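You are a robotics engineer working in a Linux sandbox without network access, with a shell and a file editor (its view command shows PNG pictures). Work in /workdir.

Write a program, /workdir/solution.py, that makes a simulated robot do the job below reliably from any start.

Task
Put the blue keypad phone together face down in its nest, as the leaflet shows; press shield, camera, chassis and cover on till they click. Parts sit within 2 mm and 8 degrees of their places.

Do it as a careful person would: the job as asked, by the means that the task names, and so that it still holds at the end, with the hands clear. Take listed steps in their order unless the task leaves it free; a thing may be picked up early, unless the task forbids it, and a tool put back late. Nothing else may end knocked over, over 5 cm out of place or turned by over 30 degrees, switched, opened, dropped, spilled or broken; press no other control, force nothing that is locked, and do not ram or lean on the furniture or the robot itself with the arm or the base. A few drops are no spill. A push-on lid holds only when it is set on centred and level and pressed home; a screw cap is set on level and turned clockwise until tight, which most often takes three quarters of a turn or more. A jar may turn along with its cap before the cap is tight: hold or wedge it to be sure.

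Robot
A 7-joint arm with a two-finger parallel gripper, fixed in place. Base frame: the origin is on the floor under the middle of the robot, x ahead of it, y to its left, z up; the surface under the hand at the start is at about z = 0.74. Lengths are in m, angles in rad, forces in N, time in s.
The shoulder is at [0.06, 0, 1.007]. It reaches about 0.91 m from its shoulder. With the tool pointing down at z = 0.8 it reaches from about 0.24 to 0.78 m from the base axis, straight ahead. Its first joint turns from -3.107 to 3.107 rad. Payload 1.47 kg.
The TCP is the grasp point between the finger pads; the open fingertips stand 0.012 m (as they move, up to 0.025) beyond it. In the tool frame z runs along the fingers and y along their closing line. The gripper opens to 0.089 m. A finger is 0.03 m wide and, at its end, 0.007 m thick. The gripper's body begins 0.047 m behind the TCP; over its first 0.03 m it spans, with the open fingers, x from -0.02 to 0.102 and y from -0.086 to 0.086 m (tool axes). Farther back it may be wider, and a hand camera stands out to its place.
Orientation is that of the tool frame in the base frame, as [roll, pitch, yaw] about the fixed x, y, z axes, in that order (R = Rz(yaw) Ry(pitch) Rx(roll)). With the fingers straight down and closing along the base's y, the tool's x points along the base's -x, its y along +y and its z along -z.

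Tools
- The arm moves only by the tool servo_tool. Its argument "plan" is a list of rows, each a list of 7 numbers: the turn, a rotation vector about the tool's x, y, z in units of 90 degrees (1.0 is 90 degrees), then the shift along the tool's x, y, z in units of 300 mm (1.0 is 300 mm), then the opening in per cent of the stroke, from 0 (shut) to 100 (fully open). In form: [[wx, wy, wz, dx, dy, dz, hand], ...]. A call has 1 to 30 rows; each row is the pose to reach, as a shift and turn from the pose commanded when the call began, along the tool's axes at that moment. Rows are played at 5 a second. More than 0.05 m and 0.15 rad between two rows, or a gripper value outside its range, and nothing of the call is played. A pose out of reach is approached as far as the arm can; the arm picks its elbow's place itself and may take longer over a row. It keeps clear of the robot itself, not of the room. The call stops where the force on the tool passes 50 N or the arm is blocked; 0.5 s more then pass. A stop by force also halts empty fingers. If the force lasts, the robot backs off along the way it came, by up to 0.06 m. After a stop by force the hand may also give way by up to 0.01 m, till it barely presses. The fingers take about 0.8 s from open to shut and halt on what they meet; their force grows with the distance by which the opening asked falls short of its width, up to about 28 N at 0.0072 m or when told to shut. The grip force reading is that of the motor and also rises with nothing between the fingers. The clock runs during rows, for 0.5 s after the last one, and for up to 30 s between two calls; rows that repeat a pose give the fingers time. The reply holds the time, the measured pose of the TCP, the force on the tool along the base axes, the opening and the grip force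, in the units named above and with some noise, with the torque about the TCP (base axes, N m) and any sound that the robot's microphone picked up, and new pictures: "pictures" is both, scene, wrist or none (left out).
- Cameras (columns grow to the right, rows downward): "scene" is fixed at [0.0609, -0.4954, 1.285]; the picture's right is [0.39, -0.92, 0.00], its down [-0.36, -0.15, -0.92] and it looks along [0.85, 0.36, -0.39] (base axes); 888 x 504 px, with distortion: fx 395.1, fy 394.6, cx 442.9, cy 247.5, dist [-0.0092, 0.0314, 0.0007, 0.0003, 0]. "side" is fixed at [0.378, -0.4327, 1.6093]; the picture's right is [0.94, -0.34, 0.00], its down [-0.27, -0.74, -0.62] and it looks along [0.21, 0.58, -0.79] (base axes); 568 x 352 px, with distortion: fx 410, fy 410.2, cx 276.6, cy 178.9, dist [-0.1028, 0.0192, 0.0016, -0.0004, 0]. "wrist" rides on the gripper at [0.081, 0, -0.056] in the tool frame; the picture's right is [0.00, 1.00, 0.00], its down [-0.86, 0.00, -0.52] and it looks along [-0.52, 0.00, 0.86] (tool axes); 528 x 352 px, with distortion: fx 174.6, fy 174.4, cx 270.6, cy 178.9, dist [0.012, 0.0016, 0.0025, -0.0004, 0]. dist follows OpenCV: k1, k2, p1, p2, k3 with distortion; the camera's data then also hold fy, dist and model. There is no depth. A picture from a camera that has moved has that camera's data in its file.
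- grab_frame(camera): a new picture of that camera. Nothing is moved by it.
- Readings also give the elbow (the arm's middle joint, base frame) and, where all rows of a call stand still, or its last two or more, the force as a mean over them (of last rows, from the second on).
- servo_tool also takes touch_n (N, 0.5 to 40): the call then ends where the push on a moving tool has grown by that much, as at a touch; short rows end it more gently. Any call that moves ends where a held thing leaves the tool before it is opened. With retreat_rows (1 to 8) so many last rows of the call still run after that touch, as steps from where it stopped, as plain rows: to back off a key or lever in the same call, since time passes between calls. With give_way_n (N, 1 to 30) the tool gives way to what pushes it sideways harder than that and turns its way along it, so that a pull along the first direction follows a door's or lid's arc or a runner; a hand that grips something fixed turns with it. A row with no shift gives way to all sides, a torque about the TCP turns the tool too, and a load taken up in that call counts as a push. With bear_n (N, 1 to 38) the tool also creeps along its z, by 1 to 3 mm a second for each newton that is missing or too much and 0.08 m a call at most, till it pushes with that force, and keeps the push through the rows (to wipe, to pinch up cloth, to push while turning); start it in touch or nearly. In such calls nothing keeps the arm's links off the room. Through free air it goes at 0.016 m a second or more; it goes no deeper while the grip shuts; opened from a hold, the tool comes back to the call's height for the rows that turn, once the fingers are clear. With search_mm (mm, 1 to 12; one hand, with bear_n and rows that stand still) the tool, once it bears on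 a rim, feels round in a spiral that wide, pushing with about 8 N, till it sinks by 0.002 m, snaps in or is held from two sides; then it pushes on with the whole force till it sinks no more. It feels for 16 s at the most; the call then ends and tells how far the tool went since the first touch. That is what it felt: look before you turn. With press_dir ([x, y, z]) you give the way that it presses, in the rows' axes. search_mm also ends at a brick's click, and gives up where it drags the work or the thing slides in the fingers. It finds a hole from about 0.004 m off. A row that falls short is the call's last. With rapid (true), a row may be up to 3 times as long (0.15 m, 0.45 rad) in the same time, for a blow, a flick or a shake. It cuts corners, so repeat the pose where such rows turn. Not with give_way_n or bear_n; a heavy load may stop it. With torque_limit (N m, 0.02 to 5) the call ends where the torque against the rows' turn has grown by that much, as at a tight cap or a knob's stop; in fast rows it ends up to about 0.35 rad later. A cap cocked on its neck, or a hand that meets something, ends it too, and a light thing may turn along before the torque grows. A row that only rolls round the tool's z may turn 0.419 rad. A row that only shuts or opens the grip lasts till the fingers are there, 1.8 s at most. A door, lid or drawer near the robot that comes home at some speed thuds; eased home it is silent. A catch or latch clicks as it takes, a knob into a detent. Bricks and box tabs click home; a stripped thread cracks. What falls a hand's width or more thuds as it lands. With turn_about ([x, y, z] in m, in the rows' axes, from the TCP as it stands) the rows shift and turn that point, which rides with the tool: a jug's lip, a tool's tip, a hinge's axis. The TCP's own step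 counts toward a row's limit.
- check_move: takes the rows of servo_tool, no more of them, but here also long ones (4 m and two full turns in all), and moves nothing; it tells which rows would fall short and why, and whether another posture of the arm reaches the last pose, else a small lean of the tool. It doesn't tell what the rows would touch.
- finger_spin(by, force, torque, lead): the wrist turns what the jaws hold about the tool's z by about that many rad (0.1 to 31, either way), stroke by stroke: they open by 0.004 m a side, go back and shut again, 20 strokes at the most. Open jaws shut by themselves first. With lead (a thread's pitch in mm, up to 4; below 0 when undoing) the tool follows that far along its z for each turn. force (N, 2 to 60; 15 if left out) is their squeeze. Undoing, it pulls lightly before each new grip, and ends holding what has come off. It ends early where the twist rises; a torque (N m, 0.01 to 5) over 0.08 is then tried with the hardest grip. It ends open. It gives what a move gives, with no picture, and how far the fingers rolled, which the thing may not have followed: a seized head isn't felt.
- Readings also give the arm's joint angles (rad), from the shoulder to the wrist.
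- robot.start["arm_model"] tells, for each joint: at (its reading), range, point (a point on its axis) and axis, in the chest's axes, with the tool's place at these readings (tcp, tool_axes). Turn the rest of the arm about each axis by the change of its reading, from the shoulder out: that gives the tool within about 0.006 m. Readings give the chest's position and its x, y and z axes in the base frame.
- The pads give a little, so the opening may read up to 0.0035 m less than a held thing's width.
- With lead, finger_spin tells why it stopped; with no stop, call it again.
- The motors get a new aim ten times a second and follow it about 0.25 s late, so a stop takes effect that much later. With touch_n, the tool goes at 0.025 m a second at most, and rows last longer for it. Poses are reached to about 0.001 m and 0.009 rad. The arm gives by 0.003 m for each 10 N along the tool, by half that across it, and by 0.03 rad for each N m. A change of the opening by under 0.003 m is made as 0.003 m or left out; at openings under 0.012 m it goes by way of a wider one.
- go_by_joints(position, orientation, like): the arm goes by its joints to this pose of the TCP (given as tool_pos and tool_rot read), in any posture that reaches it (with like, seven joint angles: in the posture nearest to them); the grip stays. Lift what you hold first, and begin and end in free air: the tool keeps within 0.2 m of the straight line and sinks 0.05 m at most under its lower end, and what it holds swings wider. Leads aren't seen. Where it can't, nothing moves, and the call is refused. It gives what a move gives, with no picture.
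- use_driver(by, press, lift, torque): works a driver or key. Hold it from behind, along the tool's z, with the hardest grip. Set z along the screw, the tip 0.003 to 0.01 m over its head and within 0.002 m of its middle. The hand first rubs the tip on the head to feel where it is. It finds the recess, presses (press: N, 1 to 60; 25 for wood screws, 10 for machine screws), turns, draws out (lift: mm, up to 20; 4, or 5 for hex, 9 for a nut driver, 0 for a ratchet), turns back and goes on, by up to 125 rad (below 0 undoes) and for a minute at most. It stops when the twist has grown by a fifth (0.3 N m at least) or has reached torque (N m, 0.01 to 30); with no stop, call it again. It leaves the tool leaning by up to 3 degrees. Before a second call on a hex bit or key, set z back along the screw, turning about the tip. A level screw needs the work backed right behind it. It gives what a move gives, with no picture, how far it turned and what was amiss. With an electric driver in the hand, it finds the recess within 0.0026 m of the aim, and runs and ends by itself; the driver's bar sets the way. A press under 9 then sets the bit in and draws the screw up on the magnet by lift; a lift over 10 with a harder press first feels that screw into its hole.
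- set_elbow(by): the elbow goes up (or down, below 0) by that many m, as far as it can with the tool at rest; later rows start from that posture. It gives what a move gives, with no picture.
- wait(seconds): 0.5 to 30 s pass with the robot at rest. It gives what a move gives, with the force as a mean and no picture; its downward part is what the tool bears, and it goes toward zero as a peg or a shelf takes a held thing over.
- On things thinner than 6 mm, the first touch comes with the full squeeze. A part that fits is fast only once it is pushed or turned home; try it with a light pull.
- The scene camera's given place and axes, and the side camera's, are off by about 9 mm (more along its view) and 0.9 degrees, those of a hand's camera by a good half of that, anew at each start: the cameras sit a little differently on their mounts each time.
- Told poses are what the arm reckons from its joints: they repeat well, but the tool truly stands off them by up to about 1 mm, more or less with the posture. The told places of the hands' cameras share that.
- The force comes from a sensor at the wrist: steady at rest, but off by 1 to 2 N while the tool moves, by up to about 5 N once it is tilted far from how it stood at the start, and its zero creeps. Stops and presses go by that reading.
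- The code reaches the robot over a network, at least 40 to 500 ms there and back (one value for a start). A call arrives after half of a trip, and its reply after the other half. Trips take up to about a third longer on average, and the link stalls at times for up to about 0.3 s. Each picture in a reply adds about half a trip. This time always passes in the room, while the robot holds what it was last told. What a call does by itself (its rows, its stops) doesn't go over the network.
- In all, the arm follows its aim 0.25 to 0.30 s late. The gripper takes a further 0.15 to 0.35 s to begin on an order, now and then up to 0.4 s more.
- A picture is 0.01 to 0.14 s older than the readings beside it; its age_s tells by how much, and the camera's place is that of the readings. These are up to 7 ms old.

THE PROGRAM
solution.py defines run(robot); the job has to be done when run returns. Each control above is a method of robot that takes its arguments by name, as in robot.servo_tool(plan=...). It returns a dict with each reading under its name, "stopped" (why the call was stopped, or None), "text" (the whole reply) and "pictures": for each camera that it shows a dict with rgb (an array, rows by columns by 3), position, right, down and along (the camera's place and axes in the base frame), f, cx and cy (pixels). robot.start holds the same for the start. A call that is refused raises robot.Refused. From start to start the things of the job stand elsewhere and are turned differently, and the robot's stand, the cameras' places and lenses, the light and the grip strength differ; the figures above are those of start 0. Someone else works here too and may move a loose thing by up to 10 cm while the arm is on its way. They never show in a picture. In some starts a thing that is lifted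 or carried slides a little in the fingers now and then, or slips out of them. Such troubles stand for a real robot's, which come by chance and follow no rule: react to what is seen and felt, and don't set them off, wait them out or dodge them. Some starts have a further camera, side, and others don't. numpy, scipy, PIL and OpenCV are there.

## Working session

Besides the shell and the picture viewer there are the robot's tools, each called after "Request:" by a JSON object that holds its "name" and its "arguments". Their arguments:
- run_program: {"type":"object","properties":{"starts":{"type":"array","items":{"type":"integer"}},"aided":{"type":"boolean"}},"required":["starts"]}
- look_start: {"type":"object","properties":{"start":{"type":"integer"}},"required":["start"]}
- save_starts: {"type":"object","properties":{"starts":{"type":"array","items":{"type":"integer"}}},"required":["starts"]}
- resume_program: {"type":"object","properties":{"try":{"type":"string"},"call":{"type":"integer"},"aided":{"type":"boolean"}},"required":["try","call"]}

Start 0 reads:
time: 0.0
tool_pos: [0.401, -0.304, 1.074]
tool_rot: [3.142, 0.0, 3.14]
contact_force: [0.0, 0.0, 0.0]
moment: [0.0, 0.0, 0.0]
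opening: 0.0887
grip_force: 0.1
joint angles: [-0.489, -0.079, -0.229, 1.82, -0.017, 1.398, 2.429]
elbow: [0.0788, -0.0241, 1.3029]
chest position: [-0.0, 0.0002, 1.0071]
chest axes: [[1.0, -0.0002, 0.0], [0.0002, 1.0, 0.0], [0.0, 0.0, 1.0]]
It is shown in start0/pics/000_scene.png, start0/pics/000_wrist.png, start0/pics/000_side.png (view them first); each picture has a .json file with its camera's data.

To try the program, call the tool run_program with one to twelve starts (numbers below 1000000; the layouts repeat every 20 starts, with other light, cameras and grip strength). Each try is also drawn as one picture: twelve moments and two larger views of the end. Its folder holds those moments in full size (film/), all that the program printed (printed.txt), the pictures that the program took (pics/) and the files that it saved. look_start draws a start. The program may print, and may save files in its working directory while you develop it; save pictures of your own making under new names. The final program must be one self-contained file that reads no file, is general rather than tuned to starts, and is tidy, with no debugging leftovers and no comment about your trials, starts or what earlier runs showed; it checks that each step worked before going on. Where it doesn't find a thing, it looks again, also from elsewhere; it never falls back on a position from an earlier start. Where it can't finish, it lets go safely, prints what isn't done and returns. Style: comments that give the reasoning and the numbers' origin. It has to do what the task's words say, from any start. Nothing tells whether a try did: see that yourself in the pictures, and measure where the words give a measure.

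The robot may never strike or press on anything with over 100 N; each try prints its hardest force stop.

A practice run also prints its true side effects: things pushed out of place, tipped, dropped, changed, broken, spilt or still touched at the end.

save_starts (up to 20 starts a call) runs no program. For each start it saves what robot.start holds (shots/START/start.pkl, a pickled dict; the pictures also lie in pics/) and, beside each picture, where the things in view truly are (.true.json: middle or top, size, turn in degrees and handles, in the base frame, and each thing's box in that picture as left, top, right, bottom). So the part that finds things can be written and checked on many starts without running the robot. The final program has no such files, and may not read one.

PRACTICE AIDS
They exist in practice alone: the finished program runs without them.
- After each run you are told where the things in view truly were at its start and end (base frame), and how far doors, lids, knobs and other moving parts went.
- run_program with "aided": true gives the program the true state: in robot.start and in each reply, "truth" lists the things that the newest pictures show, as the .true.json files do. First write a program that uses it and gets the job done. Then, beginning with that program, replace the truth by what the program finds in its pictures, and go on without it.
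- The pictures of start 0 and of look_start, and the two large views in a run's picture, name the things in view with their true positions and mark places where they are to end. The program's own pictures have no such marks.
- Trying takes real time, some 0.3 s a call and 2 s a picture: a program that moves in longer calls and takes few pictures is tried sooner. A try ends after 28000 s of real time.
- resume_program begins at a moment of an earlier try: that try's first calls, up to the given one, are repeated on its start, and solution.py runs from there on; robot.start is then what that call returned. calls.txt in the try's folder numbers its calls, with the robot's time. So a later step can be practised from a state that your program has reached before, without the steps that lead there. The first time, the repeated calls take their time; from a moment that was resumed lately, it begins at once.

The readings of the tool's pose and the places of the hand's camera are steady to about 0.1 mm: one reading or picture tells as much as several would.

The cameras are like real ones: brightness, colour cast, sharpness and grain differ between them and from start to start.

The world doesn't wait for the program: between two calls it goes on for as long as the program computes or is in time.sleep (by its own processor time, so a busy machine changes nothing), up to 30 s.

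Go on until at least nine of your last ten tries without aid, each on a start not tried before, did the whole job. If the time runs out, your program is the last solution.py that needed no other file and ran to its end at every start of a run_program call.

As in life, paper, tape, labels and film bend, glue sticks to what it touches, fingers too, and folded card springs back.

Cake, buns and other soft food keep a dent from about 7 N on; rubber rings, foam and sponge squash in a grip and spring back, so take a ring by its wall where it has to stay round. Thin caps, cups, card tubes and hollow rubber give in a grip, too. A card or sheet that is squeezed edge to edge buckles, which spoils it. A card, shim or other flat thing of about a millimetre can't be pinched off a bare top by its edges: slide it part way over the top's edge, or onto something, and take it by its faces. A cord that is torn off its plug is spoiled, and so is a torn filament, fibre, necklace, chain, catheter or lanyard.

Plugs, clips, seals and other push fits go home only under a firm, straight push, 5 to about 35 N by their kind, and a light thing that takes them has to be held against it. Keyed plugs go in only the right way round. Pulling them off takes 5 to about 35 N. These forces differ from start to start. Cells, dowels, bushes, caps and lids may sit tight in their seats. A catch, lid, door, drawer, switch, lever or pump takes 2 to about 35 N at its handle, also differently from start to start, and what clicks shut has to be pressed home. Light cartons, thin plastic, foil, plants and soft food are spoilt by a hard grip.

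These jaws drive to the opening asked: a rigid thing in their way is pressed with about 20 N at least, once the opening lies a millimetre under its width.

```bash
cd /workdir; ls -laR . | head -50; cat start0/pics/*.json; nproc; free -g; python3 -c "import cv2, scipy, numpy, sys; print(cv2.__version__, scipy.__version__, numpy.__version__, sys.version)"; pip list 2>/dev/null
```

```text
.:
total 16
drwxr-xr-x  4 agent agent 4096 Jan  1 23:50 .
drwxr-xr-x 22 root  root  4096 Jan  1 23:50 ..
drwxr-xr-x  2 agent agent 4096 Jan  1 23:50 pics
drwxr-xr-x  3 agent agent 4096 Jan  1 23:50 start0

./pics:
total 8
drwxr-xr-x 2 agent agent 4096 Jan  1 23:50 .
drwxr-xr-x 4 agent agent 4096 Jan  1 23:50 ..

./start0:
total 12
drwxr-xr-x 3 agent agent 4096 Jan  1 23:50 .
drwxr-xr-x 4 agent agent 4096 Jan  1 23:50 ..
drwxr-xr-x 2 agent agent 4096 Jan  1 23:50 pics

./start0/pics:
total 1176
drwxr-xr-x 2 agent agent   4096 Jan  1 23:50 .
drwxr-xr-x 3 agent agent   4096 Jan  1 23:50 ..
-rw-r--r-- 1 agent agent    272 Jan  1  1970 000_scene.json
-rw-r--r-- 1 agent agent 624518 Jan  1  1970 000_scene.png
-rw-r--r-- 1 agent agent    276 Jan  1  1970 000_side.json
-rw-r--r-- 1 agent agent 328483 Jan  1  1970 000_side.png
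-rw-r--r-- 1 agent agent    274 Jan  1  1970 000_wrist.json
-rw-r--r-- 1 agent agent 224843 Jan  1  1970 000_wrist.png
{"position": [0.0609, -0.4954, 1.285], "right": [0.3903, -0.9207, 0.0], "down": [-0.3608, -0.153, -0.92], "along": [0.847, 0.3591, -0.3919], "f": 395.1, "cx": 442.9, "cy": 247.5, "fy": 394.6, "dist": [-0.0092, 0.0314, 0.0007, 0.0003, 0], "model": "radial", "age_s": 0.071}{"position": [0.378, -0.4327, 1.6093], "right": [0.9406, -0.3395, 0.0], "down": [-0.2667, -0.7389, -0.6188], "along": [0.2101, 0.5821, -0.7855], "f": 410.0, "cx": 276.6, "cy": 178.9, "fy": 410.2, "dist": [-0.1028, 0.0192, 0.0016, -0.0004, 0], "model": "radial", "age_s": 0.04}{"position": [0.3204, -0.3029, 1.1305], "right": [0.0019, 1.0, 0.0003], "down": [0.8562, -0.0018, 0.5166], "along": [0.5166, -0.0008, -0.8562], "f": 174.6, "cx": 270.6, "cy": 178.9, "fy": 174.4, "dist": [0.012, 0.0016, 0.0025, -0.0004, 0], "model": "radial", "age_s": 0.019}2
               total        used        free      shared  buff/cache   available
Mem:               3           0           3           0           0           3
Swap:              0           0           0
4.12.0 1.16.1 2.3.5 3.13.15 (main, Aug  5 2026, 12:25:43) [GCC 15.3.0]
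```

View /workdir/start0/pics/000_scene.png

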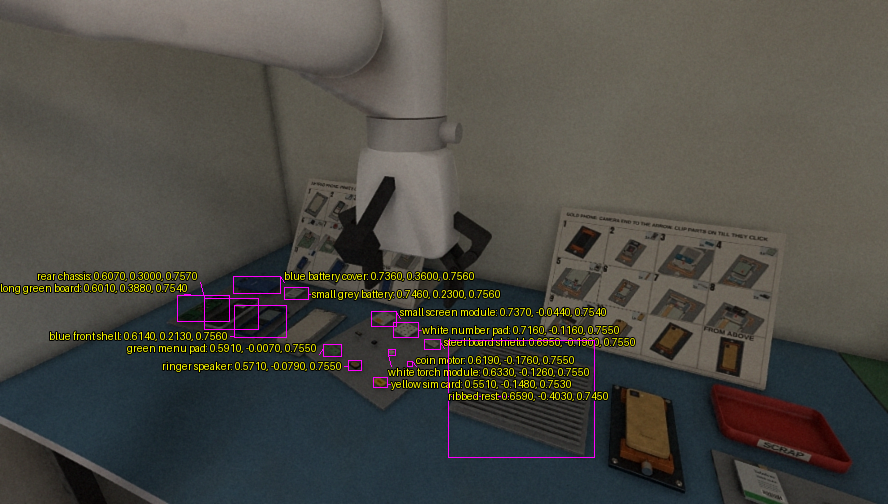

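View /workdir/start0/pics/000_wrist.png

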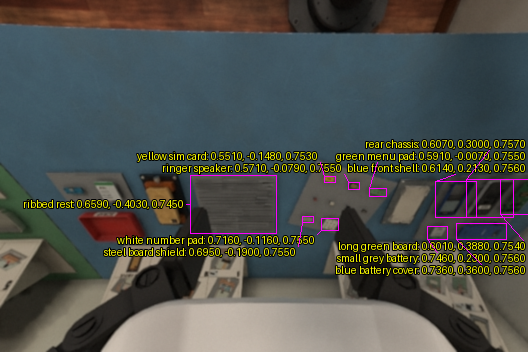

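View /workdir/start0/pics/000_side.png

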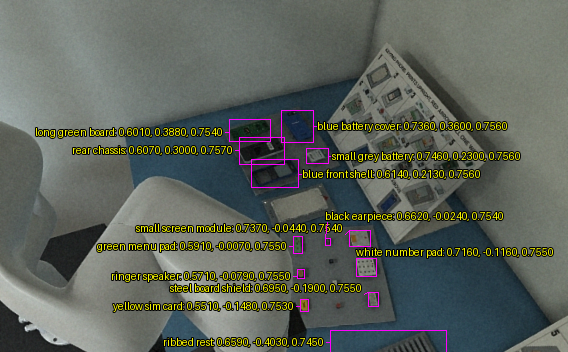

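Request:
{"name": "save_starts", "arguments": {"starts": [0,1,2,3,4,5,6,7,8,9,10,11,12,13,14,15,16,17,18,19]}}

```text
shots/0: start.pkl, pics/000_scene.true.json, pics/000_wrist.true.json, pics/000_side.true.json
shots/1: start.pkl, pics/000_scene.true.json, pics/000_wrist.true.json, pics/000_side.true.json
shots/2: start.pkl, pics/000_scene.true.json, pics/000_wrist.true.json, pics/000_side.true.json
shots/3: start.pkl, pics/000_scene.true.json, pics/000_wrist.true.json, pics/000_side.true.json
shots/4: start.pkl, pics/000_scene.true.json, pics/000_wrist.true.json, pics/000_side.true.json
shots/5: start.pkl, pics/000_scene.true.json, pics/000_wrist.true.json, pics/000_side.true.json
shots/6: start.pkl, pics/000_scene.true.json, pics/000_wrist.true.json, pics/000_side.true.json
shots/7: start.pkl, pics/000_scene.true.json, pics/000_wrist.true.json, pics/000_side.true.json
shots/8: start.pkl, pics/000_scene.true.json, pics/000_wrist.true.json, pics/000_side.true.json
shots/9: start.pkl, pics/000_scene.true.json, pics/000_wrist.true.json, pics/000_side.true.json
shots/10: start.pkl, pics/000_scene.true.json, pics/000_wrist.true.json, pics/000_side.true.json
shots/11: start.pkl, pics/000_scene.true.json, pics/000_wrist.true.json, pics/000_side.true.json
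shots/12: start.pkl, pics/000_scene.true.json, pics/000_wrist.true.json, pics/000_side.true.json
shots/13: start.pkl, pics/000_scene.true.json, pics/000_wrist.true.json, pics/000_side.true.json
shots/14: start.pkl, pics/000_scene.true.json, pics/000_wrist.true.json, pics/000_side.true.json
shots/15: start.pkl, pics/000_scene.true.json, pics/000_wrist.true.json, pics/000_side.true.json
shots/16: start.pkl, pics/000_scene.true.json, pics/000_wrist.true.json, pics/000_side.true.json
shots/17: start.pkl, pics/000_scene.true.json, pics/000_wrist.true.json, pics/000_side.true.json
shots/18: start.pkl, pics/000_scene.true.json, pics/000_wrist.true.json, pics/000_side.true.json
shots/19: start.pkl, pics/000_scene.true.json, pics/000_wrist.true.json, pics/000_side.true.json
```

Request:
{"name": "look_start", "arguments": {"start": 1}}

```text
time: 0.0
tool_pos: [0.1936, 0.4452, 1.0176]
tool_rot: [-3.141, 0.0, -3.14]
contact_force: [0.0, 0.0, 0.0]
moment: [0.0, 0.0, 0.0]
opening: 0.0887
grip_force: 0.0
joint angles: [1.276, -0.044, 0.003, 1.944, 0.0, 1.241, -1.862]
elbow: [0.0708, 0.038, 1.302]
chest position: [-0.0001, -0.0001, 1.0069]
chest axes: [[1.0, 0.0004, 0.0], [-0.0004, 1.0, 0.0], [0.0, 0.0, 1.0]]
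pictures: runs/002_start1/pics/000_scene.png, runs/002_start1/pics/000_wrist.png, runs/002_start1/pics/000_side.png
```

```bash
cd /workdir; cat shots/0/pics/000_scene.true.json; echo; cat shots/0/pics/000_side.true.json; echo; python3 -c "
import pickle
d=pickle.load(open('shots/0/start.pkl','rb'))
for k,v in d.items():
    if k=='pictures':
        for c,p in v.items(): print(c,{a:(b if a!='rgb' else b.shape) for a,b in p.items()})
    else: print(k,v)
"
```

```text
{"time_s": 0.0, "things": [{"name": "blue front shell", "centre": [0.614, 0.213, 0.756], "size": [0.054, 0.12, 0.006], "yaw": -86.0, "tilt": 0, "foot_top_z": [0.753, 0.759], "box": [234, 305, 286, 337]}, {"name": "white number pad", "centre": [0.716, -0.116, 0.755], "size": [0.042, 0.039, 0.004], "yaw": -106.0, "tilt": 0, "foot_top_z": [0.753, 0.757], "box": [393, 322, 418, 337]}, {"name": "green menu pad", "centre": [0.591, -0.007, 0.755], "size": [0.042, 0.015, 0.004], "yaw": -106.0, "tilt": 0, "foot_top_z": [0.753, 0.757], "box": [323, 344, 341, 356]}, {"name": "long green board", "centre": [0.601, 0.388, 0.754], "size": [0.048, 0.114, 0.003], "yaw": -86.0, "tilt": 0, "foot_top_z": [0.753, 0.756], "box": [177, 295, 229, 321]}, {"name": "small screen module", "centre": [0.737, -0.044, 0.754], "size": [0.041, 0.041, 0.003], "yaw": -106.0, "tilt": 0, "foot_top_z": [0.753, 0.756], "box": [371, 311, 396, 326]}, {"name": "black earpiece", "centre": [0.662, -0.024, 0.754], "size": [0.016, 0.007, 0.003], "yaw": -106.0, "tilt": 0, "foot_top_z": [0.753, 0.756]}, {"name": "white torch module", "centre": [0.633, -0.126, 0.755], "size": [0.01, 0.008, 0.005], "yaw": -106.0, "tilt": 0, "foot_top_z": [0.753, 0.758], "box": [388, 349, 395, 355]}, {"name": "coin motor", "centre": [0.619, -0.176, 0.755], "size": [0.01, 0.01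, 0.004], "yaw": -106.0, "tilt": 0, "foot_top_z": [0.753, 0.757], "box": [407, 361, 412, 366]}, {"name": "ringer speaker", "centre": [0.571, -0.079, 0.755], "size": [0.022, 0.015, 0.004], "yaw": -106.0, "tilt": 0, "foot_top_z": [0.753, 0.757], "box": [348, 360, 361, 370]}, {"name": "yellow sim card", "centre": [0.551, -0.148, 0.753], "size": [0.025, 0.015, 0.001], "yaw": -106.0, "tilt": 0, "foot_top_z": [0.753, 0.754], "box": [373, 377, 387, 387]}, {"name": "small grey battery", "centre": [0.746, 0.23, 0.756], "size": [0.034, 0.05, 0.005], "yaw": -86.0, "tilt": 0, "foot_top_z": [0.753, 0.758], "box": [284, 287, 308, 299]}, {"name": "steel board shield", "centre": [0.695, -0.19, 0.755], "size": [0.03, 0.016, 0.003], "yaw": -106.0, "tilt": 0, "foot_top_z": [0.753, 0.756], "box": [424, 339, 440, 349]}, {"name": "rear chassis", "centre": [0.607, 0.3, 0.757], "size": [0.054, 0.12, 0.008], "yaw": -86.0, "tilt": 0, "foot_top_z": [0.753, 0.761], "box": [204, 298, 258, 329]}, {"name": "blue battery cover", "centre": [0.736, 0.36, 0.756], "size": [0.054, 0.12, 0.006], "yaw": 4.0, "tilt": 0, "foot_top_z": [0.753, 0.759], "box": [233, 276, 280, 293]}, {"name": "ribbed rest", "centre": [0.659, -0.403, 0.745], "size": [0.23, 0.22, 0.01], "yaw": -90.0, "tilt": 0, "foot_top_z": [0.74, 0.75], "box": [448, 340, 594, 457]}]}
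{"time_s": 0.0, "things": [{"name": "blue front shell", "centre": [0.614, 0.213, 0.756], "size": [0.054, 0.12, 0.006], "yaw": -86.0, "tilt": 0, "foot_top_z": [0.753, 0.759], "box": [251, 159, 298, 187]}, {"name": "white number pad", "centre": [0.716, -0.116, 0.755], "size": [0.042, 0.039, 0.004], "yaw": -106.0, "tilt": 0, "foot_top_z": [0.753, 0.757], "box": [356, 258, 376, 276]}, {"name": "green menu pad", "centre": [0.591, -0.007, 0.755], "size": [0.042, 0.015, 0.004], "yaw": -106.0, "tilt": 0, "foot_top_z": [0.753, 0.757], "box": [293, 236, 302, 253]}, {"name": "long green board", "centre": [0.601, 0.388, 0.754], "size": [0.048, 0.114, 0.003], "yaw": -86.0, "tilt": 0, "foot_top_z": [0.753, 0.756], "box": [229, 119, 270, 141]}, {"name": "small screen module", "centre": [0.737, -0.044, 0.754], "size": [0.041, 0.041, 0.003], "yaw": -106.0, "tilt": 0, "foot_top_z": [0.753, 0.756], "box": [349, 230, 370, 246]}, {"name": "black earpiece", "centre": [0.662, -0.024, 0.754], "size": [0.016, 0.007, 0.003], "yaw": -106.0, "tilt": 0, "foot_top_z": [0.753, 0.756], "box": [325, 238, 330, 245]}, {"name": "white torch module", "centre": [0.633, -0.126, 0.755], "size": [0.01, 0.008, 0.005], "yaw": -106.0, "tilt": 0, "foot_top_z": [0.753, 0.758]}, {"name": "coin motor", "centre": [0.619, -0.176, 0.755], "size": [0.01, 0.01, 0.004], "yaw": -106.0, "tilt": 0, "foot_top_z": [0.753, 0.757]}, {"name": "ringer speaker", "centre": [0.571, -0.079, 0.755], "size": [0.022, 0.015, 0.004], "yaw": -106.0, "tilt": 0, "foot_top_z": [0.753, 0.757], "box": [297, 269, 304, 278]}, {"name": "yellow sim card", "centre": [0.551, -0.148, 0.753], "size": [0.025, 0.015, 0.001], "yaw": -106.0, "tilt": 0, "foot_top_z": [0.753, 0.754], "box": [300, 299, 308, 311]}, {"name": "small grey battery", "centre": [0.746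, 0.23, 0.756], "size": [0.034, 0.05, 0.005], "yaw": -86.0, "tilt": 0, "foot_top_z": [0.753, 0.758], "box": [306, 148, 328, 163]}, {"name": "steel board shield", "centre": [0.695, -0.19, 0.755], "size": [0.03, 0.016, 0.003], "yaw": -106.0, "tilt": 0, "foot_top_z": [0.753, 0.756], "box": [368, 292, 378, 306]}, {"name": "rear chassis", "centre": [0.607, 0.3, 0.757], "size": [0.054, 0.12, 0.008], "yaw": -86.0, "tilt": 0, "foot_top_z": [0.753, 0.761], "box": [239, 137, 284, 164]}, {"name": "blue battery cover", "centre": [0.736, 0.36, 0.756], "size": [0.054, 0.12, 0.006], "yaw": 4.0, "tilt": 0, "foot_top_z": [0.753, 0.759], "box": [281, 110, 313, 142]}, {"name": "ribbed rest", "centre": [0.659, -0.403, 0.745], "size": [0.23, 0.22, 0.01], "yaw": -90.0, "tilt": 0, "foot_top_z": [0.74, 0.75], "box": [330, 330, 446, 371]}]}
stopped None
text time: 0.0
tool_pos: [0.401, -0.304, 1.074]
tool_rot: [3.142, 0.0, 3.14]
contact_force: [0.0, 0.0, 0.0]
moment: [0.0, 0.0, 0.0]
opening: 0.0887
grip_force: 0.1
joint angles: [-0.489, -0.079, -0.229, 1.82, -0.017, 1.398, 2.429]
elbow: [0.0788, -0.0241, 1.3029]
chest position: [-0.0, 0.0002, 1.0071]
chest axes: [[1.0, -0.0002, 0.0], [0.0002, 1.0, 0.0], [0.0, 0.0, 1.0]]
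time 0.0
tool_pos [0.401, -0.304, 1.074]
tool_rot [3.142, 0.0, 3.14]
contact_force [0.0, 0.0, 0.0]
moment [0.0, 0.0, 0.0]
opening 0.0887
grip_force 0.1
joint angles [-0.489, -0.079, -0.229, 1.82, -0.017, 1.398, 2.429]
elbow [0.0788, -0.0241, 1.3029]
chest position [-0.0, 0.0002, 1.0071]
chest axes [[1.0, -0.0002, 0.0], [0.0002, 1.0, 0.0], [0.0, 0.0, 1.0]]
scene {'position': array([ 0.0609, -0.4954,  1.285 ]), 'right': array([ 0.3903, -0.9207,  0.    ]), 'down': array([-0.3608, -0.153 , -0.92  ]), 'along': array([ 0.847 ,  0.3591, -0.3919]), 'f': 395.1, 'cx': 442.9, 'cy': 247.5, 'fy': 394.6, 'dist': array([-0.0092,  0.0314,  0.0007,  0.0003,  0.    ]), 'model': 'radial', 'age_s': 0.071, 'rgb': (504, 888, 3)}
wrist {'position': array([ 0.3204, -0.3029,  1.1305]), 'right': array([1.9e-03, 1.0e+00, 3.0e-04]), 'down': array([ 0.8562, -0.0018,  0.5166]), 'along': array([ 5.166e-01, -8.000e-04, -8.562e-01]), 'f': 174.6, 'cx': 270.6, 'cy': 178.9, 'fy': 174.4, 'dist': array([ 0.012 ,  0.0016,  0.0025, -0.0004,  0.    ]), 'model': 'radial', 'age_s': 0.019, 'rgb': (352, 528, 3)}
side {'position': array([ 0.378 , -0.4327,  1.6093]), 'right': array([ 0.9406, -0.3395,  0.    ]), 'down': array([-0.2667, -0.7389, -0.6188]), 'along': array([ 0.2101,  0.5821, -0.7855]), 'f': 410.0, 'cx': 276.6, 'cy': 178.9, 'fy': 410.2, 'dist': array([-0.1028,  0.0192,  0.0016, -0.0004,  0.    ]), 'model': 'radial', 'age_s': 0.04, 'rgb': (352, 568, 3)}
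arm_model {'at': [-0.48834, -0.07854, -0.22899, 1.81968, -0.01798, 1.39818, 2.42915], 'range': [[-3.05433, 3.05433], [-2.02458, 2.05949], [-3.05433, 3.05433], [-0.05236, 3.15905], [-3.05433, 3.05433], [-1.65806, 3.10669], [-3.05433, 3.05433]], 'point': [[0.06, 0.0, 0.0], [0.06, 0.0, 0.0], [0.0397, 0.0108, 0.2921], [0.0791, -0.0236, 0.2961], [0.3433, -0.2543, 0.3137], [0.3433, -0.2543, 0.3137], [0.4008, -0.304, 0.2168]], 'axis': [[0.0, 0.0, 1.0], [0.4692, 0.8831, 0.0], [-0.0693, 0.0368, 0.9969], [0.6568, 0.7538, 0.0178], [0.7448, -0.6449, -0.1714], [0.6546, 0.756, 0.0002], [0.0004, -0.0001, -1.0]], 'slides': [False, False, False, False, False, False, False], 'tcp': [0.4009, -0.304, 0.067], 'tool_axes': [[-1.0, 0.0011, -0.0004], [0.0011, 1.0, -0.0001], [0.0004, -0.0001, -1.0]]}
```

View /workdir/runs/002_start1/pics/000_scene.png

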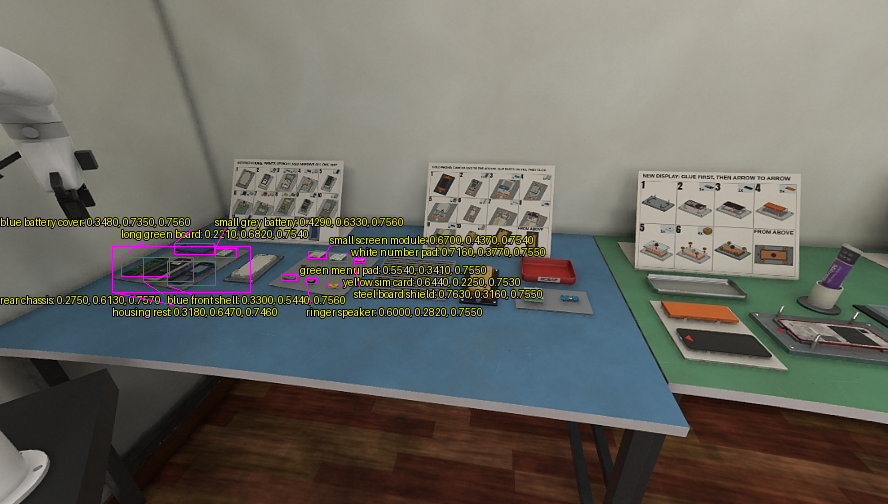

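View /workdir/runs/002_start1/pics/000_side.png

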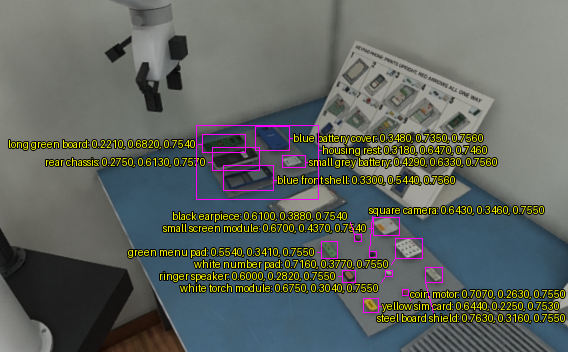

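```bash
cd /workdir; cat > survey.py <<'E'
import json,glob,pickle,numpy as np
for s in range(20):
    T={}
    for f in glob.glob(f'shots/{s}/pics/*.true.json'):
        for t in json.load(open(f))['things']: T[t['name']]=t
    d=pickle.load(open(f'shots/{s}/start.pkl','rb'))
    print('== start',s,d['tool_pos'],d['tool_rot'],list(d['pictures']),d['chest position'], {c:(p['rgb'].shape,p['f']) for c,p in d['pictures'].items()})
    for n,t in sorted(T.items()):
        print('   %-22s'%n,t['centre'],t['size'],t['yaw'],t.get('foot_top_z'), 'r=%.3f'%np.hypot(*t['centre'][:2]))
E
python3 survey.py | head -150
```

```text
== start 0 [0.401, -0.304, 1.074] [3.142, 0.0, 3.14] ['scene', 'wrist', 'side'] [-0.0, 0.0002, 1.0071] {'scene': ((504, 888, 3), 395.1), 'wrist': ((352, 528, 3), 174.6), 'side': ((352, 568, 3), 410.0)}
   black earpiece         [0.662, -0.024, 0.754] [0.016, 0.007, 0.003] -106.0 [0.753, 0.756] r=0.662
   blue battery cover     [0.736, 0.36, 0.756] [0.054, 0.12, 0.006] 4.0 [0.753, 0.759] r=0.819
   blue front shell       [0.614, 0.213, 0.756] [0.054, 0.12, 0.006] -86.0 [0.753, 0.759] r=0.650
   coin motor             [0.619, -0.176, 0.755] [0.01, 0.01, 0.004] -106.0 [0.753, 0.757] r=0.644
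   green menu pad         [0.591, -0.007, 0.755] [0.042, 0.015, 0.004] -106.0 [0.753, 0.757] r=0.591
   long green board       [0.601, 0.388, 0.754] [0.048, 0.114, 0.003] -86.0 [0.753, 0.756] r=0.715
   rear chassis           [0.607, 0.3, 0.757] [0.054, 0.12, 0.008] -86.0 [0.753, 0.761] r=0.677
   ribbed rest            [0.659, -0.403, 0.745] [0.23, 0.22, 0.01] -90.0 [0.74, 0.75] r=0.772
   ringer speaker         [0.571, -0.079, 0.755] [0.022, 0.015, 0.004] -106.0 [0.753, 0.757] r=0.576
   small grey battery     [0.746, 0.23, 0.756] [0.034, 0.05, 0.005] -86.0 [0.753, 0.758] r=0.781
   small screen module    [0.737, -0.044, 0.754] [0.041, 0.041, 0.003] -106.0 [0.753, 0.756] r=0.738
   steel board shield     [0.695, -0.19, 0.755] [0.03, 0.016, 0.003] -106.0 [0.753, 0.756] r=0.721
   white number pad       [0.716, -0.116, 0.755] [0.042, 0.039, 0.004] -106.0 [0.753, 0.757] r=0.725
   white torch module     [0.633, -0.126, 0.755] [0.01, 0.008, 0.005] -106.0 [0.753, 0.758] r=0.645
   yellow sim card        [0.551, -0.148, 0.753] [0.025, 0.015, 0.001] -106.0 [0.753, 0.754] r=0.571
== start 1 [0.1936, 0.4452, 1.0176] [-3.141, 0.0, -3.14] ['scene', 'wrist', 'side'] [-0.0001, -0.0001, 1.0069] {'scene': ((504, 888, 3), 358.0), 'wrist': ((352, 528, 3), 174.6), 'side': ((352, 568, 3), 411.8)}
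   black earpiece         [0.61, 0.388, 0.754] [0.016, 0.007, 0.003] -52.0 [0.753, 0.756] r=0.723
   blue battery cover     [0.348, 0.735, 0.756] [0.054, 0.12, 0.006] 38.0 [0.753, 0.759] r=0.813
   blue front shell       [0.33, 0.544, 0.756] [0.054, 0.12, 0.006] -52.0 [0.753, 0.759] r=0.636
   coin motor             [0.707, 0.263, 0.755] [0.01, 0.01, 0.004] -52.0 [0.753, 0.757] r=0.754
   green menu pad         [0.554, 0.341, 0.755] [0.042, 0.015, 0.004] -52.0 [0.753, 0.757] r=0.651
   housing rest           [0.318, 0.647, 0.746] [0.26, 0.25, 0.013] -52.0 [0.74, 0.753] r=0.721
   long green board       [0.221, 0.682, 0.754] [0.048, 0.114, 0.003] -52.0 [0.753, 0.756] r=0.717
   rear chassis           [0.275, 0.613, 0.757] [0.054, 0.12, 0.008] -52.0 [0.753, 0.761] r=0.672
   ringer speaker         [0.6, 0.282, 0.755] [0.022, 0.015, 0.004] -52.0 [0.753, 0.757] r=0.663
   small grey battery     [0.429, 0.633, 0.756] [0.034, 0.05, 0.005] -52.0 [0.753, 0.758] r=0.765
   small screen module    [0.67, 0.437, 0.754] [0.041, 0.041, 0.003] -52.0 [0.753, 0.756] r=0.800
   square camera          [0.643, 0.346, 0.755] [0.009, 0.009, 0.005] -52.0 [0.753, 0.758] r=0.730
   steel board shield     [0.763, 0.316, 0.755] [0.03, 0.016, 0.003] -52.0 [0.753, 0.756] r=0.826
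   white number pad       [0.716, 0.377, 0.755] [0.042, 0.039, 0.004] -52.0 [0.753, 0.757] r=0.809
   white torch module     [0.675, 0.304, 0.755] [0.01, 0.008, 0.005] -52.0 [0.753, 0.758] r=0.740
   yellow sim card        [0.644, 0.225, 0.753] [0.025, 0.015, 0.001] -52.0 [0.753, 0.754] r=0.682
== start 2 [0.3966, 0.3244, 1.0824] [-3.14, -0.002, 3.14] ['scene', 'wrist', 'side'] [-0.0001, 0.0001, 1.007] {'scene': ((504, 888, 3), 369.8), 'wrist': ((352, 528, 3), 174.6), 'side': ((352, 568, 3), 383.0)}
   black earpiece         [0.617, -0.039, 0.754] [0.016, 0.007, 0.003] -78.0 [0.753, 0.756] r=0.618
   blue battery cover     [0.61, 0.377, 0.756] [0.054, 0.12, 0.006] 9.0 [0.753, 0.759] r=0.717
   blue front shell       [0.5, 0.221, 0.756] [0.054, 0.12, 0.006] -81.0 [0.753, 0.759] r=0.547
   coin motor             [0.649, -0.194, 0.755] [0.01, 0.01, 0.004] -78.0 [0.753, 0.757] r=0.677
   green menu pad         [0.546, -0.057, 0.755] [0.042, 0.015, 0.004] -78.0 [0.753, 0.757] r=0.549
   housing rest           [0.54, 0.316, 0.746] [0.26, 0.25, 0.013] -81.0 [0.74, 0.753] r=0.626
   long green board       [0.473, 0.395, 0.754] [0.048, 0.114, 0.003] -81.0 [0.753, 0.756] r=0.616
   rear chassis           [0.486, 0.308, 0.757] [0.054, 0.12, 0.008] -81.0 [0.753, 0.761] r=0.575
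   ringer speaker         [0.561, -0.13, 0.755] [0.022, 0.015, 0.004] -78.0 [0.753, 0.757] r=0.576
   small grey battery     [0.63, 0.249, 0.756] [0.034, 0.05, 0.005] -81.0 [0.753, 0.758] r=0.677
   small screen module    [0.692, -0.021, 0.754] [0.041, 0.041, 0.003] -78.0 [0.753, 0.756] r=0.692
   square camera          [0.628, -0.091, 0.755] [0.009, 0.009, 0.005] -78.0 [0.753, 0.758] r=0.635
   steel board shield     [0.723, -0.17, 0.755] [0.03, 0.016, 0.003] -78.0 [0.753, 0.756] r=0.743
   white number pad       [0.707, -0.095, 0.755] [0.042, 0.039, 0.004] -78.0 [0.753, 0.757] r=0.713
   white torch module     [0.639, -0.143, 0.755] [0.01, 0.008, 0.005] -78.0 [0.753, 0.758] r=0.655
   yellow sim card        [0.576, -0.201, 0.753] [0.025, 0.015, 0.001] -78.0 [0.753, 0.754] r=0.610
== start 3 [0.4406, -0.1409, 1.0619] [3.142, 0.0, -3.141] ['scene', 'wrist', 'side'] [0.0002, 0.0001, 1.0071] {'scene': ((504, 888, 3), 368.4), 'wrist': ((352, 528, 3), 174.6), 'side': ((352, 568, 3), 373.6)}
   black earpiece         [0.637, -0.033, 0.754] [0.016, 0.007, 0.003] -77.0 [0.753, 0.756] r=0.638
   blue battery cover     [0.716, 0.359, 0.756] [0.054, 0.12, 0.006] 0.0 [0.753, 0.759] r=0.801
   blue front shell       [0.583, 0.22, 0.756] [0.054, 0.12, 0.006] -90.0 [0.753, 0.759] r=0.623
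   coin motor             [0.673, -0.187, 0.755] [0.01, 0.01, 0.004] -77.0 [0.753, 0.757] r=0.698
   green menu pad         [0.567, -0.053, 0.755] [0.042, 0.015, 0.004] -77.0 [0.753, 0.757] r=0.569
   long green board       [0.582, 0.396, 0.754] [0.048, 0.114, 0.003] -90.0 [0.753, 0.756] r=0.704
   module rest            [0.66, -0.108, 0.746] [0.24, 0.23, 0.013] -77.0 [0.74, 0.753] r=0.669
   rear chassis           [0.583, 0.308, 0.757] [0.054, 0.12, 0.008] -90.0 [0.753, 0.761] r=0.659
   ringer speaker         [0.584, -0.126, 0.755] [0.022, 0.015, 0.004] -77.0 [0.753, 0.757] r=0.597
   small grey battery     [0.716, 0.229, 0.756] [0.034, 0.05, 0.005] -90.0 [0.753, 0.758] r=0.752
   small screen module    [0.712, -0.014, 0.754] [0.041, 0.041, 0.003] -77.0 [0.753, 0.756] r=0.712
   square camera          [0.649, -0.085, 0.755] [0.009, 0.009, 0.005] -77.0 [0.753, 0.758] r=0.655
   steel board shield     [0.746, -0.162, 0.755] [0.03, 0.016, 0.003] -77.0 [0.753, 0.756] r=0.763
   white number pad       [0.729, -0.087, 0.755] [0.042, 0.039, 0.004] -77.0 [0.753, 0.757] r=0.734
   white torch module     [0.661, -0.136, 0.755] [0.01, 0.008, 0.005] -77.0 [0.753, 0.758] r=0.675
   yellow sim card        [0.6, -0.196, 0.753] [0.025, 0.015, 0.001] -77.0 [0.753, 0.754] r=0.631
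== start 4 [0.3606, 0.153, 1.0235] [-3.142, 0.0, 3.141] ['scene', 'wrist', 'side'] [0.0001, -0.0, 1.007] {'scene': ((504, 888, 3), 299.4), 'wrist': ((352, 528, 3), 174.6), 'side': ((352, 568, 3), 338.2)}
   black earpiece         [0.481, 0.428, 0.754] [0.016, 0.007, 0.003] -26.0 [0.753, 0.756] r=0.644
   blue battery cover     [0.27, 0.746, 0.756] [0.054, 0.12, 0.006] 48.0 [0.753, 0.759] r=0.793
   blue front shell       [0.283, 0.554, 0.756] [0.054, 0.12, 0.006] -42.0 [0.753, 0.759] r=0.622
   green menu pad         [0.452, 0.361, 0.755] [0.042, 0.015, 0.004] -26.0 [0.753, 0.757] r=0.578
   long green board       [0.152, 0.673, 0.754] [0.048, 0.114, 0.003] -42.0 [0.753, 0.756] r=0.690
   module rest            [0.554, 0.399, 0.746] [0.24, 0.23, 0.013] -26.0 [0.74, 0.753] r=0.683
   rear chassis           [0.217, 0.614, 0.757] [0.054, 0.12, 0.008] -42.0 [0.753, 0.761] r=0.651
   ringer speaker         [0.52, 0.329, 0.755] [0.022, 0.015, 0.004] -26.0 [0.753, 0.757] r=0.615
   small grey battery     [0.366, 0.658, 0.756] [0.034, 0.05, 0.005] -42.0 [0.753, 0.758] r=0.753
   small screen module    [0.513, 0.498, 0.754] [0.041, 0.041, 0.003] -26.0 [0.753, 0.756] r=0.715
   square camera          [0.529, 0.405, 0.755] [0.009, 0.009, 0.005] -26.0 [0.753, 0.758] r=0.666
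   steel board shield     [0.65, 0.432, 0.755] [0.03, 0.016, 0.003] -26.0 [0.753, 0.756] r=0.780
   white number pad       [0.581, 0.466, 0.755] [0.042, 0.039, 0.004] -26.0 [0.753, 0.757] r=0.745
   yellow sim card        [0.585, 0.297, 0.753] [0.025, 0.015, 0.001] -26.0 [0.753, 0.754] r=0.656
== start 5 [0.4728, -0.1877, 1.0567] [-3.141, 0.0, -3.141] ['scene', 'wrist', 'side'] [0.0, 0.0001, 1.0068] {'scene': ((504, 888, 3), 311.0), 'wrist': ((352, 528, 3), 174.6), 'side': ((352, 568, 3), 426.5)}
   black earpiece         [0.676, -0.054, 0.754] [0.016, 0.007, 0.003] -90.0 [0.753, 0.756] r=0.678
   blue battery cover     [0.713, 0.306, 0.756] [0.054, 0.12, 0.006] -6.0 [0.753, 0.759] r=0.776
   blue front shell       [0.566, 0.183, 0.756] [0.054, 0.12, 0.006] -96.0 [0.753, 0.759] r=0.595
   coin motor             [0.675, -0.212, 0.755] [0.01, 0.01, 0.004] -90.0 [0.753, 0.757] r=0.708
   green menu pad         [0.603, -0.057, 0.755] [0.042, 0.015, 0.004] -90.0 [0.753, 0.757] r=0.606
   long green board       [0.584, 0.358, 0.754] [0.048, 0.114, 0.003] -96.0 [0.753, 0.756] r=0.685
   module rest            [0.681, -0.132, 0.746] [0.24, 0.23, 0.013] -90.0 [0.74, 0.753] r=0.694
   rear chassis           [0.575, 0.27, 0.757] [0.054, 0.12, 0.008] -96.0 [0.753, 0.761] r=0.635
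   ringer speaker         [0.603, -0.132, 0.755] [0.022, 0.015, 0.004] -90.0 [0.753, 0.757] r=0.617
   small grey battery     [0.699, 0.177, 0.756] [0.034, 0.05, 0.005] -96.0 [0.753, 0.758] r=0.721
   small screen module    [0.753, -0.052, 0.754] [0.041, 0.041, 0.003] -90.0 [0.753, 0.756] r=0.755
   square camera          [0.676, -0.107, 0.755] [0.009, 0.009, 0.005] -90.0 [0.753, 0.758] r=0.684
   steel board shield     [0.752, -0.204, 0.755] [0.03, 0.016, 0.003] -90.0 [0.753, 0.756] r=0.779
   white number pad       [0.753, -0.127, 0.755] [0.042, 0.039, 0.004] -90.0 [0.753, 0.757] r=0.764
   white torch module     [0.675, -0.16, 0.755] [0.01, 0.008, 0.005] -90.0 [0.753, 0.758] r=0.694
   yellow sim card        [0.602, -0.204, 0.753] [0.025, 0.015, 0.001] -90.0 [0.753, 0.754] r=0.636
== start 6 [0.4271, 0.321, 1.0354] [-3.142, 0.0, -3.141] ['scene', 'wrist', 'side'] [-0.0001, 0.0002, 1.007] {'scene': ((504, 888, 3), 299.4), 'wrist': ((352, 528, 3), 174.6), 'side': ((352, 568, 3), 348.2)}
   black earpiece         [0.51, 0.415, 0.754] [0.016, 0.007, 0.003] -36.0 [0.753, 0.756] r=0.658
   blue battery cover     [0.327, 0.743, 0.756] [0.054, 0.12, 0.006] 25.0 [0.753, 0.759] r=0.812
   blue front shell       [0.263, 0.562, 0.756] [0.054, 0.12, 0.006] -65.0 [0.753, 0.759] r=0.620
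   green menu pad         [0.47, 0.354, 0.755] [0.042, 0.015, 0.004] -36.0 [0.753, 0.757] r=0.588
   long green board       [0.19, 0.722, 0.754] [0.048, 0.114, 0.003] -65.0 [0.753, 0.756] r=0.747
   module rest            [0.576, 0.374, 0.746] [0.24, 0.23, 0.013] -36.0 [0.74, 0.753] r=0.687
   rear chassis           [0.227, 0.642, 0.757] [0.054, 0.12, 0.008] -65.0 [0.753, 0.761] r=0.681
   ringer speaker         [0.531, 0.311, 0.755] [0.022, 0.015, 0.004] -36.0 [0.753, 0.757] r=0.615
   small grey battery     [0.381, 0.625, 0.756] [0.034, 0.05, 0.005] -65.0 [0.753, 0.758] r=0.732
   small screen module    [0.553, 0.479, 0.754] [0.041, 0.041, 0.003] -36.0 [0.753, 0.756] r=0.732
   square camera          [0.553, 0.385, 0.755] [0.009, 0.009, 0.005] -36.0 [0.753, 0.758] r=0.674
   steel board shield     [0.677, 0.391, 0.755] [0.03, 0.016, 0.003] -36.0 [0.753, 0.756] r=0.782
   white number pad       [0.614, 0.436, 0.755] [0.042, 0.039, 0.004] -36.0 [0.753, 0.757] r=0.753
   yellow sim card        [0.59, 0.269, 0.753] [0.025, 0.015, 0.001] -36.0 [0.753, 0.754] r=0.648
== start 7 [0.4064, 0.3457, 1.0329] [-3.138, 0.002, -3.135] ['scene', 'wrist', 'side'] [-0.0, -0.0, 1.0069] {'scene': ((504, 888, 3), 426.9), 'wrist': ((352, 528, 3), 174.6), 'side': ((352, 568, 3), 378.1)}
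   blue battery cover     [0.384, 0.74, 0.756] [0.054, 0.12, 0.006] 52.0 [0.753, 0.759] r=0.834
   blue front shell       [0.412, 0.55, 0.756] [0.054, 0.12, 0.006] -38.0 [0.753, 0.759] r=0.687
   coin motor             [0.714, 0.223, 0.755] [0.01, 0.01, 0.004] -56.0 [0.753, 0.757] r=0.748
   green menu pad         [0.567, 0.312, 0.755] [0.042, 0.015, 0.004] -56.0 [0.753, 0.757] r=0.647
   housing rest           [0.376, 0.647, 0.746] [0.26, 0.25, 0.013] -38.0 [0.74, 0.753] r=0.748
   long green board       [0.273, 0.658, 0.754] [0.048, 0.114, 0.003] -38.0 [0.753, 0.756] r=0.712
   module rest            [0.674, 0.293, 0.746] [0.24, 0.23, 0.013] -56.0 [0.74, 0.753] r=0.735
   rear chassis           [0.342, 0.604, 0.757] [0.054, 0.12, 0.008] -38.0 [0.753, 0.761] r=0.694
   ringer speaker         [0.609, 0.249, 0.755] [0.022, 0.015, 0.004] -56.0 [0.753, 0.757] r=0.658
   small grey battery     [0.487, 0.66, 0.756] [0.034, 0.05, 0.005] -38.0 [0.753, 0.758] r=0.820
   small screen module    [0.689, 0.399, 0.754] [0.041, 0.041, 0.003] -56.0 [0.753, 0.756] r=0.796
   steel board shield     [0.773, 0.273, 0.755] [0.03, 0.016, 0.003] -56.0 [0.753, 0.756] r=0.820
   white number pad       [0.731, 0.337, 0.755] [0.042, 0.039, 0.004] -56.0 [0.753, 0.757] r=0.805
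   white torch module     [0.685, 0.267, 0.755] [0.01, 0.008, 0.005] -56.0 [0.753, 0.758] r=0.735
   yellow sim card        [0.649, 0.189, 0.753] [0.025, 0.015, 0.001] -56.0 [0.753, 0.754] r=0.676
== start 8 [0.457, -0.0748, 0.9884] [-3.142, 0.0, -3.14] ['scene', 'wrist', 'side'] [0.0, 0.0001, 1.0071] {'scene': ((504, 888, 3), 356.0), 'wrist': ((352, 528, 3), 174.6), 'side': ((352, 568, 3), 443.1)}
   black earpiece         [0.555, -0.123, 0.754] [0.016, 0.007, 0.003] -102.0 [0.753, 0.756] r=0.568
   blue battery cover     [0.689, 0.256, 0.756] [0.054, 0.12, 0.006] -5.0 [0.753, 0.759] r=0.735
   blue front shell       [0.545, 0.129, 0.756] [0.054, 0.12, 0.006] -95.0 [0.753, 0.759] r=0.560
   coin motor             [0.522, -0.277, 0.755] [0.01, 0.01, 0.004] -102.0 [0.753, 0.757] r=0.591
   green menu pad         [0.483, -0.11, 0.755] [0.042, 0.015, 0.004] -102.0 [0.753, 0.757] r=0.495
   long green board       [0.559, 0.305, 0.754] [0.048, 0.114, 0.003] -95.0 [0.753, 0.756] r=0.637
   module rest            [0.544, -0.2, 0.746] [0.24, 0.23, 0.013] -102.0 [0.74, 0.753] r=0.580
   rear chassis           [0.552, 0.217, 0.757] [0.054, 0.12, 0.008] -95.0 [0.753, 0.761] r=0.593
   ringer speaker         [0.468, -0.184, 0.755] [0.022, 0.015, 0.004] -102.0 [0.753, 0.757] r=0.503
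   small grey battery     [0.678, 0.127, 0.756] [0.034, 0.05, 0.005] -95.0 [0.753, 0.758] r=0.690
   small screen module    [0.631, -0.137, 0.754] [0.041, 0.041, 0.003] -102.0 [0.753, 0.756] r=0.646
   square camera          [0.544, -0.175, 0.755] [0.009, 0.009, 0.005] -102.0 [0.753, 0.758] r=0.571
   steel board shield     [0.599, -0.286, 0.755] [0.03, 0.016, 0.003] -102.0 [0.753, 0.756] r=0.664
   white number pad       [0.615, -0.21, 0.755] [0.042, 0.039, 0.004] -102.0 [0.753, 0.757] r=0.650
   white torch module     [0.533, -0.226, 0.755] [0.01, 0.008, 0.005] -102.0 [0.753, 0.758] r=0.579
   yellow sim card        [0.453, -0.254, 0.753] [0.025, 0.015, 0.001] -102.0 [0.753, 0.754] r=0.519
== start 9 [0.2659, -0.3011, 1.0356] [3.141, 0.0, -3.14] ['scene', 'wrist', 'side'] [-0.0, 0.0001, 1.007] {'scene': ((504, 888, 3), 330.9), 'wrist': ((352, 528, 3), 174.6), 'side': ((352, 568, 3), 394.7)}
   black earpiece         [0.597, -0.249, 0.754] [0.016, 0.007, 0.003] -82.0 [0.753, 0.756] r=0.647
   blue battery cover     [0.618, 0.161, 0.756] [0.054, 0.12, 0.006] 7.0 [0.753, 0.759] r=0.639Traceback (most recent call last):
  File "/workdir/survey.py", line 9, in <module>
    print('   %-22s'%n,t['centre'],t['size'],t['yaw'],t.get('foot_top_z'), 'r=%.3f'%np.hypot(*t['centre'][:2]))
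    ~~~~~^^^^^^^^^^^^^^^^^^^^^^^^^^^^^^^^^^^^^^^^^^^^^^^^^^^^^^^^^^^^^^^^^^^^^^^^^^^^^^^^^^^^^^^^^^^^^^^^^^^^^^
BrokenPipeError: [Errno 32] Broken pipe
```

```bash
cd /workdir; python3 survey.py | grep == ; python3 survey.py | awk '{print $1,$2,$3}' | grep -v == | sed 's/\[.*//' | sort | uniq -c; cat > mont.py <<'E'
import cv2,numpy as np,sys
def mont(files,cols,out,w=None):
    ims=[cv2.imread(f) if isinstance(f,str) else f for f in files]
    ims=[i for i in ims if i is not None]
    if w: ims=[cv2.resize(i,(w,int(i.shape[0]*w/i.shape[1])),interpolation=cv2.INTER_AREA if w<i.shape[1] else cv2.INTER_CUBIC) for i in ims]
    H=max(i.shape[0] for i in ims);W=max(i.shape[1] for i in ims)
    rows=(len(ims)+cols-1)//cols
    M=np.zeros((rows*H,cols*W,3),np.uint8)
    for k,i in enumerate(ims):
        M[(k//cols)*H:(k//cols)*H+i.shape[0],(k%cols)*W:(k%cols)*W+i.shape[1]]=i
    cv2.imwrite(out,M)
if __name__=='__main__':
    mont(sys.argv[4:],int(sys.argv[2]),sys.argv[1],int(sys.argv[3]) or None)
E
mkdir -p v; python3 mont.py v/scenes.png 4 480 $(for i in $(seq 0 19); do echo shots/$i/pics/000_scene.png; done); python3 mont.py v/wrists.png 4 480 $(for i in $(seq 0 19); do echo shots/$i/pics/000_wrist.png; done)
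```

```text
== start 0 [0.401, -0.304, 1.074] [3.142, 0.0, 3.14] ['scene', 'wrist', 'side'] [-0.0, 0.0002, 1.0071] {'scene': ((504, 888, 3), 395.1), 'wrist': ((352, 528, 3), 174.6), 'side': ((352, 568, 3), 410.0)}
== start 1 [0.1936, 0.4452, 1.0176] [-3.141, 0.0, -3.14] ['scene', 'wrist', 'side'] [-0.0001, -0.0001, 1.0069] {'scene': ((504, 888, 3), 358.0), 'wrist': ((352, 528, 3), 174.6), 'side': ((352, 568, 3), 411.8)}
== start 2 [0.3966, 0.3244, 1.0824] [-3.14, -0.002, 3.14] ['scene', 'wrist', 'side'] [-0.0001, 0.0001, 1.007] {'scene': ((504, 888, 3), 369.8), 'wrist': ((352, 528, 3), 174.6), 'side': ((352, 568, 3), 383.0)}
== start 3 [0.4406, -0.1409, 1.0619] [3.142, 0.0, -3.141] ['scene', 'wrist', 'side'] [0.0002, 0.0001, 1.0071] {'scene': ((504, 888, 3), 368.4), 'wrist': ((352, 528, 3), 174.6), 'side': ((352, 568, 3), 373.6)}
== start 4 [0.3606, 0.153, 1.0235] [-3.142, 0.0, 3.141] ['scene', 'wrist', 'side'] [0.0001, -0.0, 1.007] {'scene': ((504, 888, 3), 299.4), 'wrist': ((352, 528, 3), 174.6), 'side': ((352, 568, 3), 338.2)}
== start 5 [0.4728, -0.1877, 1.0567] [-3.141, 0.0, -3.141] ['scene', 'wrist', 'side'] [0.0, 0.0001, 1.0068] {'scene': ((504, 888, 3), 311.0), 'wrist': ((352, 528, 3), 174.6), 'side': ((352, 568, 3), 426.5)}
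== start 6 [0.4271, 0.321, 1.0354] [-3.142, 0.0, -3.141] ['scene', 'wrist', 'side'] [-0.0001, 0.0002, 1.007] {'scene': ((504, 888, 3), 299.4), 'wrist': ((352, 528, 3), 174.6), 'side': ((352, 568, 3), 348.2)}
== start 7 [0.4064, 0.3457, 1.0329] [-3.138, 0.002, -3.135] ['scene', 'wrist', 'side'] [-0.0, -0.0, 1.0069] {'scene': ((504, 888, 3), 426.9), 'wrist': ((352, 528, 3), 174.6), 'side': ((352, 568, 3), 378.1)}
== start 8 [0.457, -0.0748, 0.9884] [-3.142, 0.0, -3.14] ['scene', 'wrist', 'side'] [0.0, 0.0001, 1.0071] {'scene': ((504, 888, 3), 356.0), 'wrist': ((352, 528, 3), 174.6), 'side': ((352, 568, 3), 443.1)}
== start 9 [0.2659, -0.3011, 1.0356] [3.141, 0.0, -3.14] ['scene', 'wrist', 'side'] [-0.0, 0.0001, 1.007] {'scene': ((504, 888, 3), 330.9), 'wrist': ((352, 528, 3), 174.6), 'side': ((352, 568, 3), 394.7)}
== start 10 [0.4493, -0.2299, 1.0069] [3.141, 0.0, 3.14] ['scene', 'wrist', 'side'] [0.0001, 0.0001, 1.0069] {'scene': ((504, 888, 3), 299.4), 'wrist': ((352, 528, 3), 174.6), 'side': ((352, 568, 3), 360.8)}
== start 11 [0.2202, -0.3003, 1.04] [3.141, 0.002, 3.141] ['scene', 'wrist', 'side'] [-0.0001, -0.0, 1.0071] {'scene': ((504, 888, 3), 322.8), 'wrist': ((352, 528, 3), 174.6), 'side': ((352, 568, 3), 353.7)}
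== start 12 [0.3255, 0.3061, 0.9948] [-3.14, 0.0, 3.142] ['scene', 'wrist', 'side'] [0.0001, -0.0, 1.0069] {'scene': ((504, 888, 3), 396.7), 'wrist': ((352, 528, 3), 174.6), 'side': ((352, 568, 3), 444.6)}
== start 13 [0.3061, 0.2461, 0.996] [-3.141, 0.0, 3.142] ['scene', 'wrist', 'side'] [0.0, -0.0002, 1.007] {'scene': ((504, 888, 3), 298.1), 'wrist': ((352, 528, 3), 174.6), 'side': ((352, 568, 3), 389.0)}
== start 14 [0.4584, 0.0641, 1.0611] [3.14, 0.002, 3.138] ['scene', 'wrist', 'side'] [-0.0, -0.0001, 1.0072] {'scene': ((504, 888, 3), 425.5), 'wrist': ((352, 528, 3), 174.6), 'side': ((352, 568, 3), 439.9)}
== start 15 [0.462, 0.0257, 1.0103] [-3.142, 0.0, -3.141] ['scene', 'wrist', 'side'] [-0.0001, 0.0001, 1.0069] {'scene': ((504, 888, 3), 353.0), 'wrist': ((352, 528, 3), 174.6), 'side': ((352, 568, 3), 444.6)}
== start 16 [0.3043, 0.3585, 1.0567] [3.136, -0.002, 3.135] ['scene', 'wrist', 'side'] [-0.0001, -0.0, 1.007] {'scene': ((504, 888, 3), 299.4), 'wrist': ((352, 528, 3), 174.6), 'side': ((352, 568, 3), 424.8)}
== start 17 [0.2742, 0.3322, 1.0486] [3.142, -0.003, 3.136] ['scene', 'wrist', 'side'] [0.0, 0.0002, 1.007] {'scene': ((504, 888, 3), 347.6), 'wrist': ((352, 528, 3), 174.6), 'side': ((352, 568, 3), 414.6)}
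== start 18 [0.2822, -0.2656, 0.9974] [3.141, 0.0, 3.142] ['scene', 'wrist', 'side'] [-0.0, -0.0, 1.0069] {'scene': ((504, 888, 3), 350.2), 'wrist': ((352, 528, 3), 174.6), 'side': ((352, 568, 3), 394.3)}
== start 19 [0.1132, 0.4533, 1.0531] [3.141, 0.0, -3.142] ['scene', 'wrist', 'side'] [-0.0001, -0.0001, 1.007] {'scene': ((504, 888, 3), 330.4), 'wrist': ((352, 528, 3), 174.6), 'side': ((352, 568, 3), 441.1)}
     17 black earpiece 
     20 blue battery cover
     20 blue front shell
     15 coin motor 
     20 green menu pad
      7 housing rest 
     20 long green board
     11 module rest 
     20 rear chassis 
      1 ribbed rest 
     20 ringer speaker 
     20 small grey battery
     20 small screen module
     14 square camera 
     20 steel board shield
     20 white number pad
     16 white torch module
     20 yellow sim card
```

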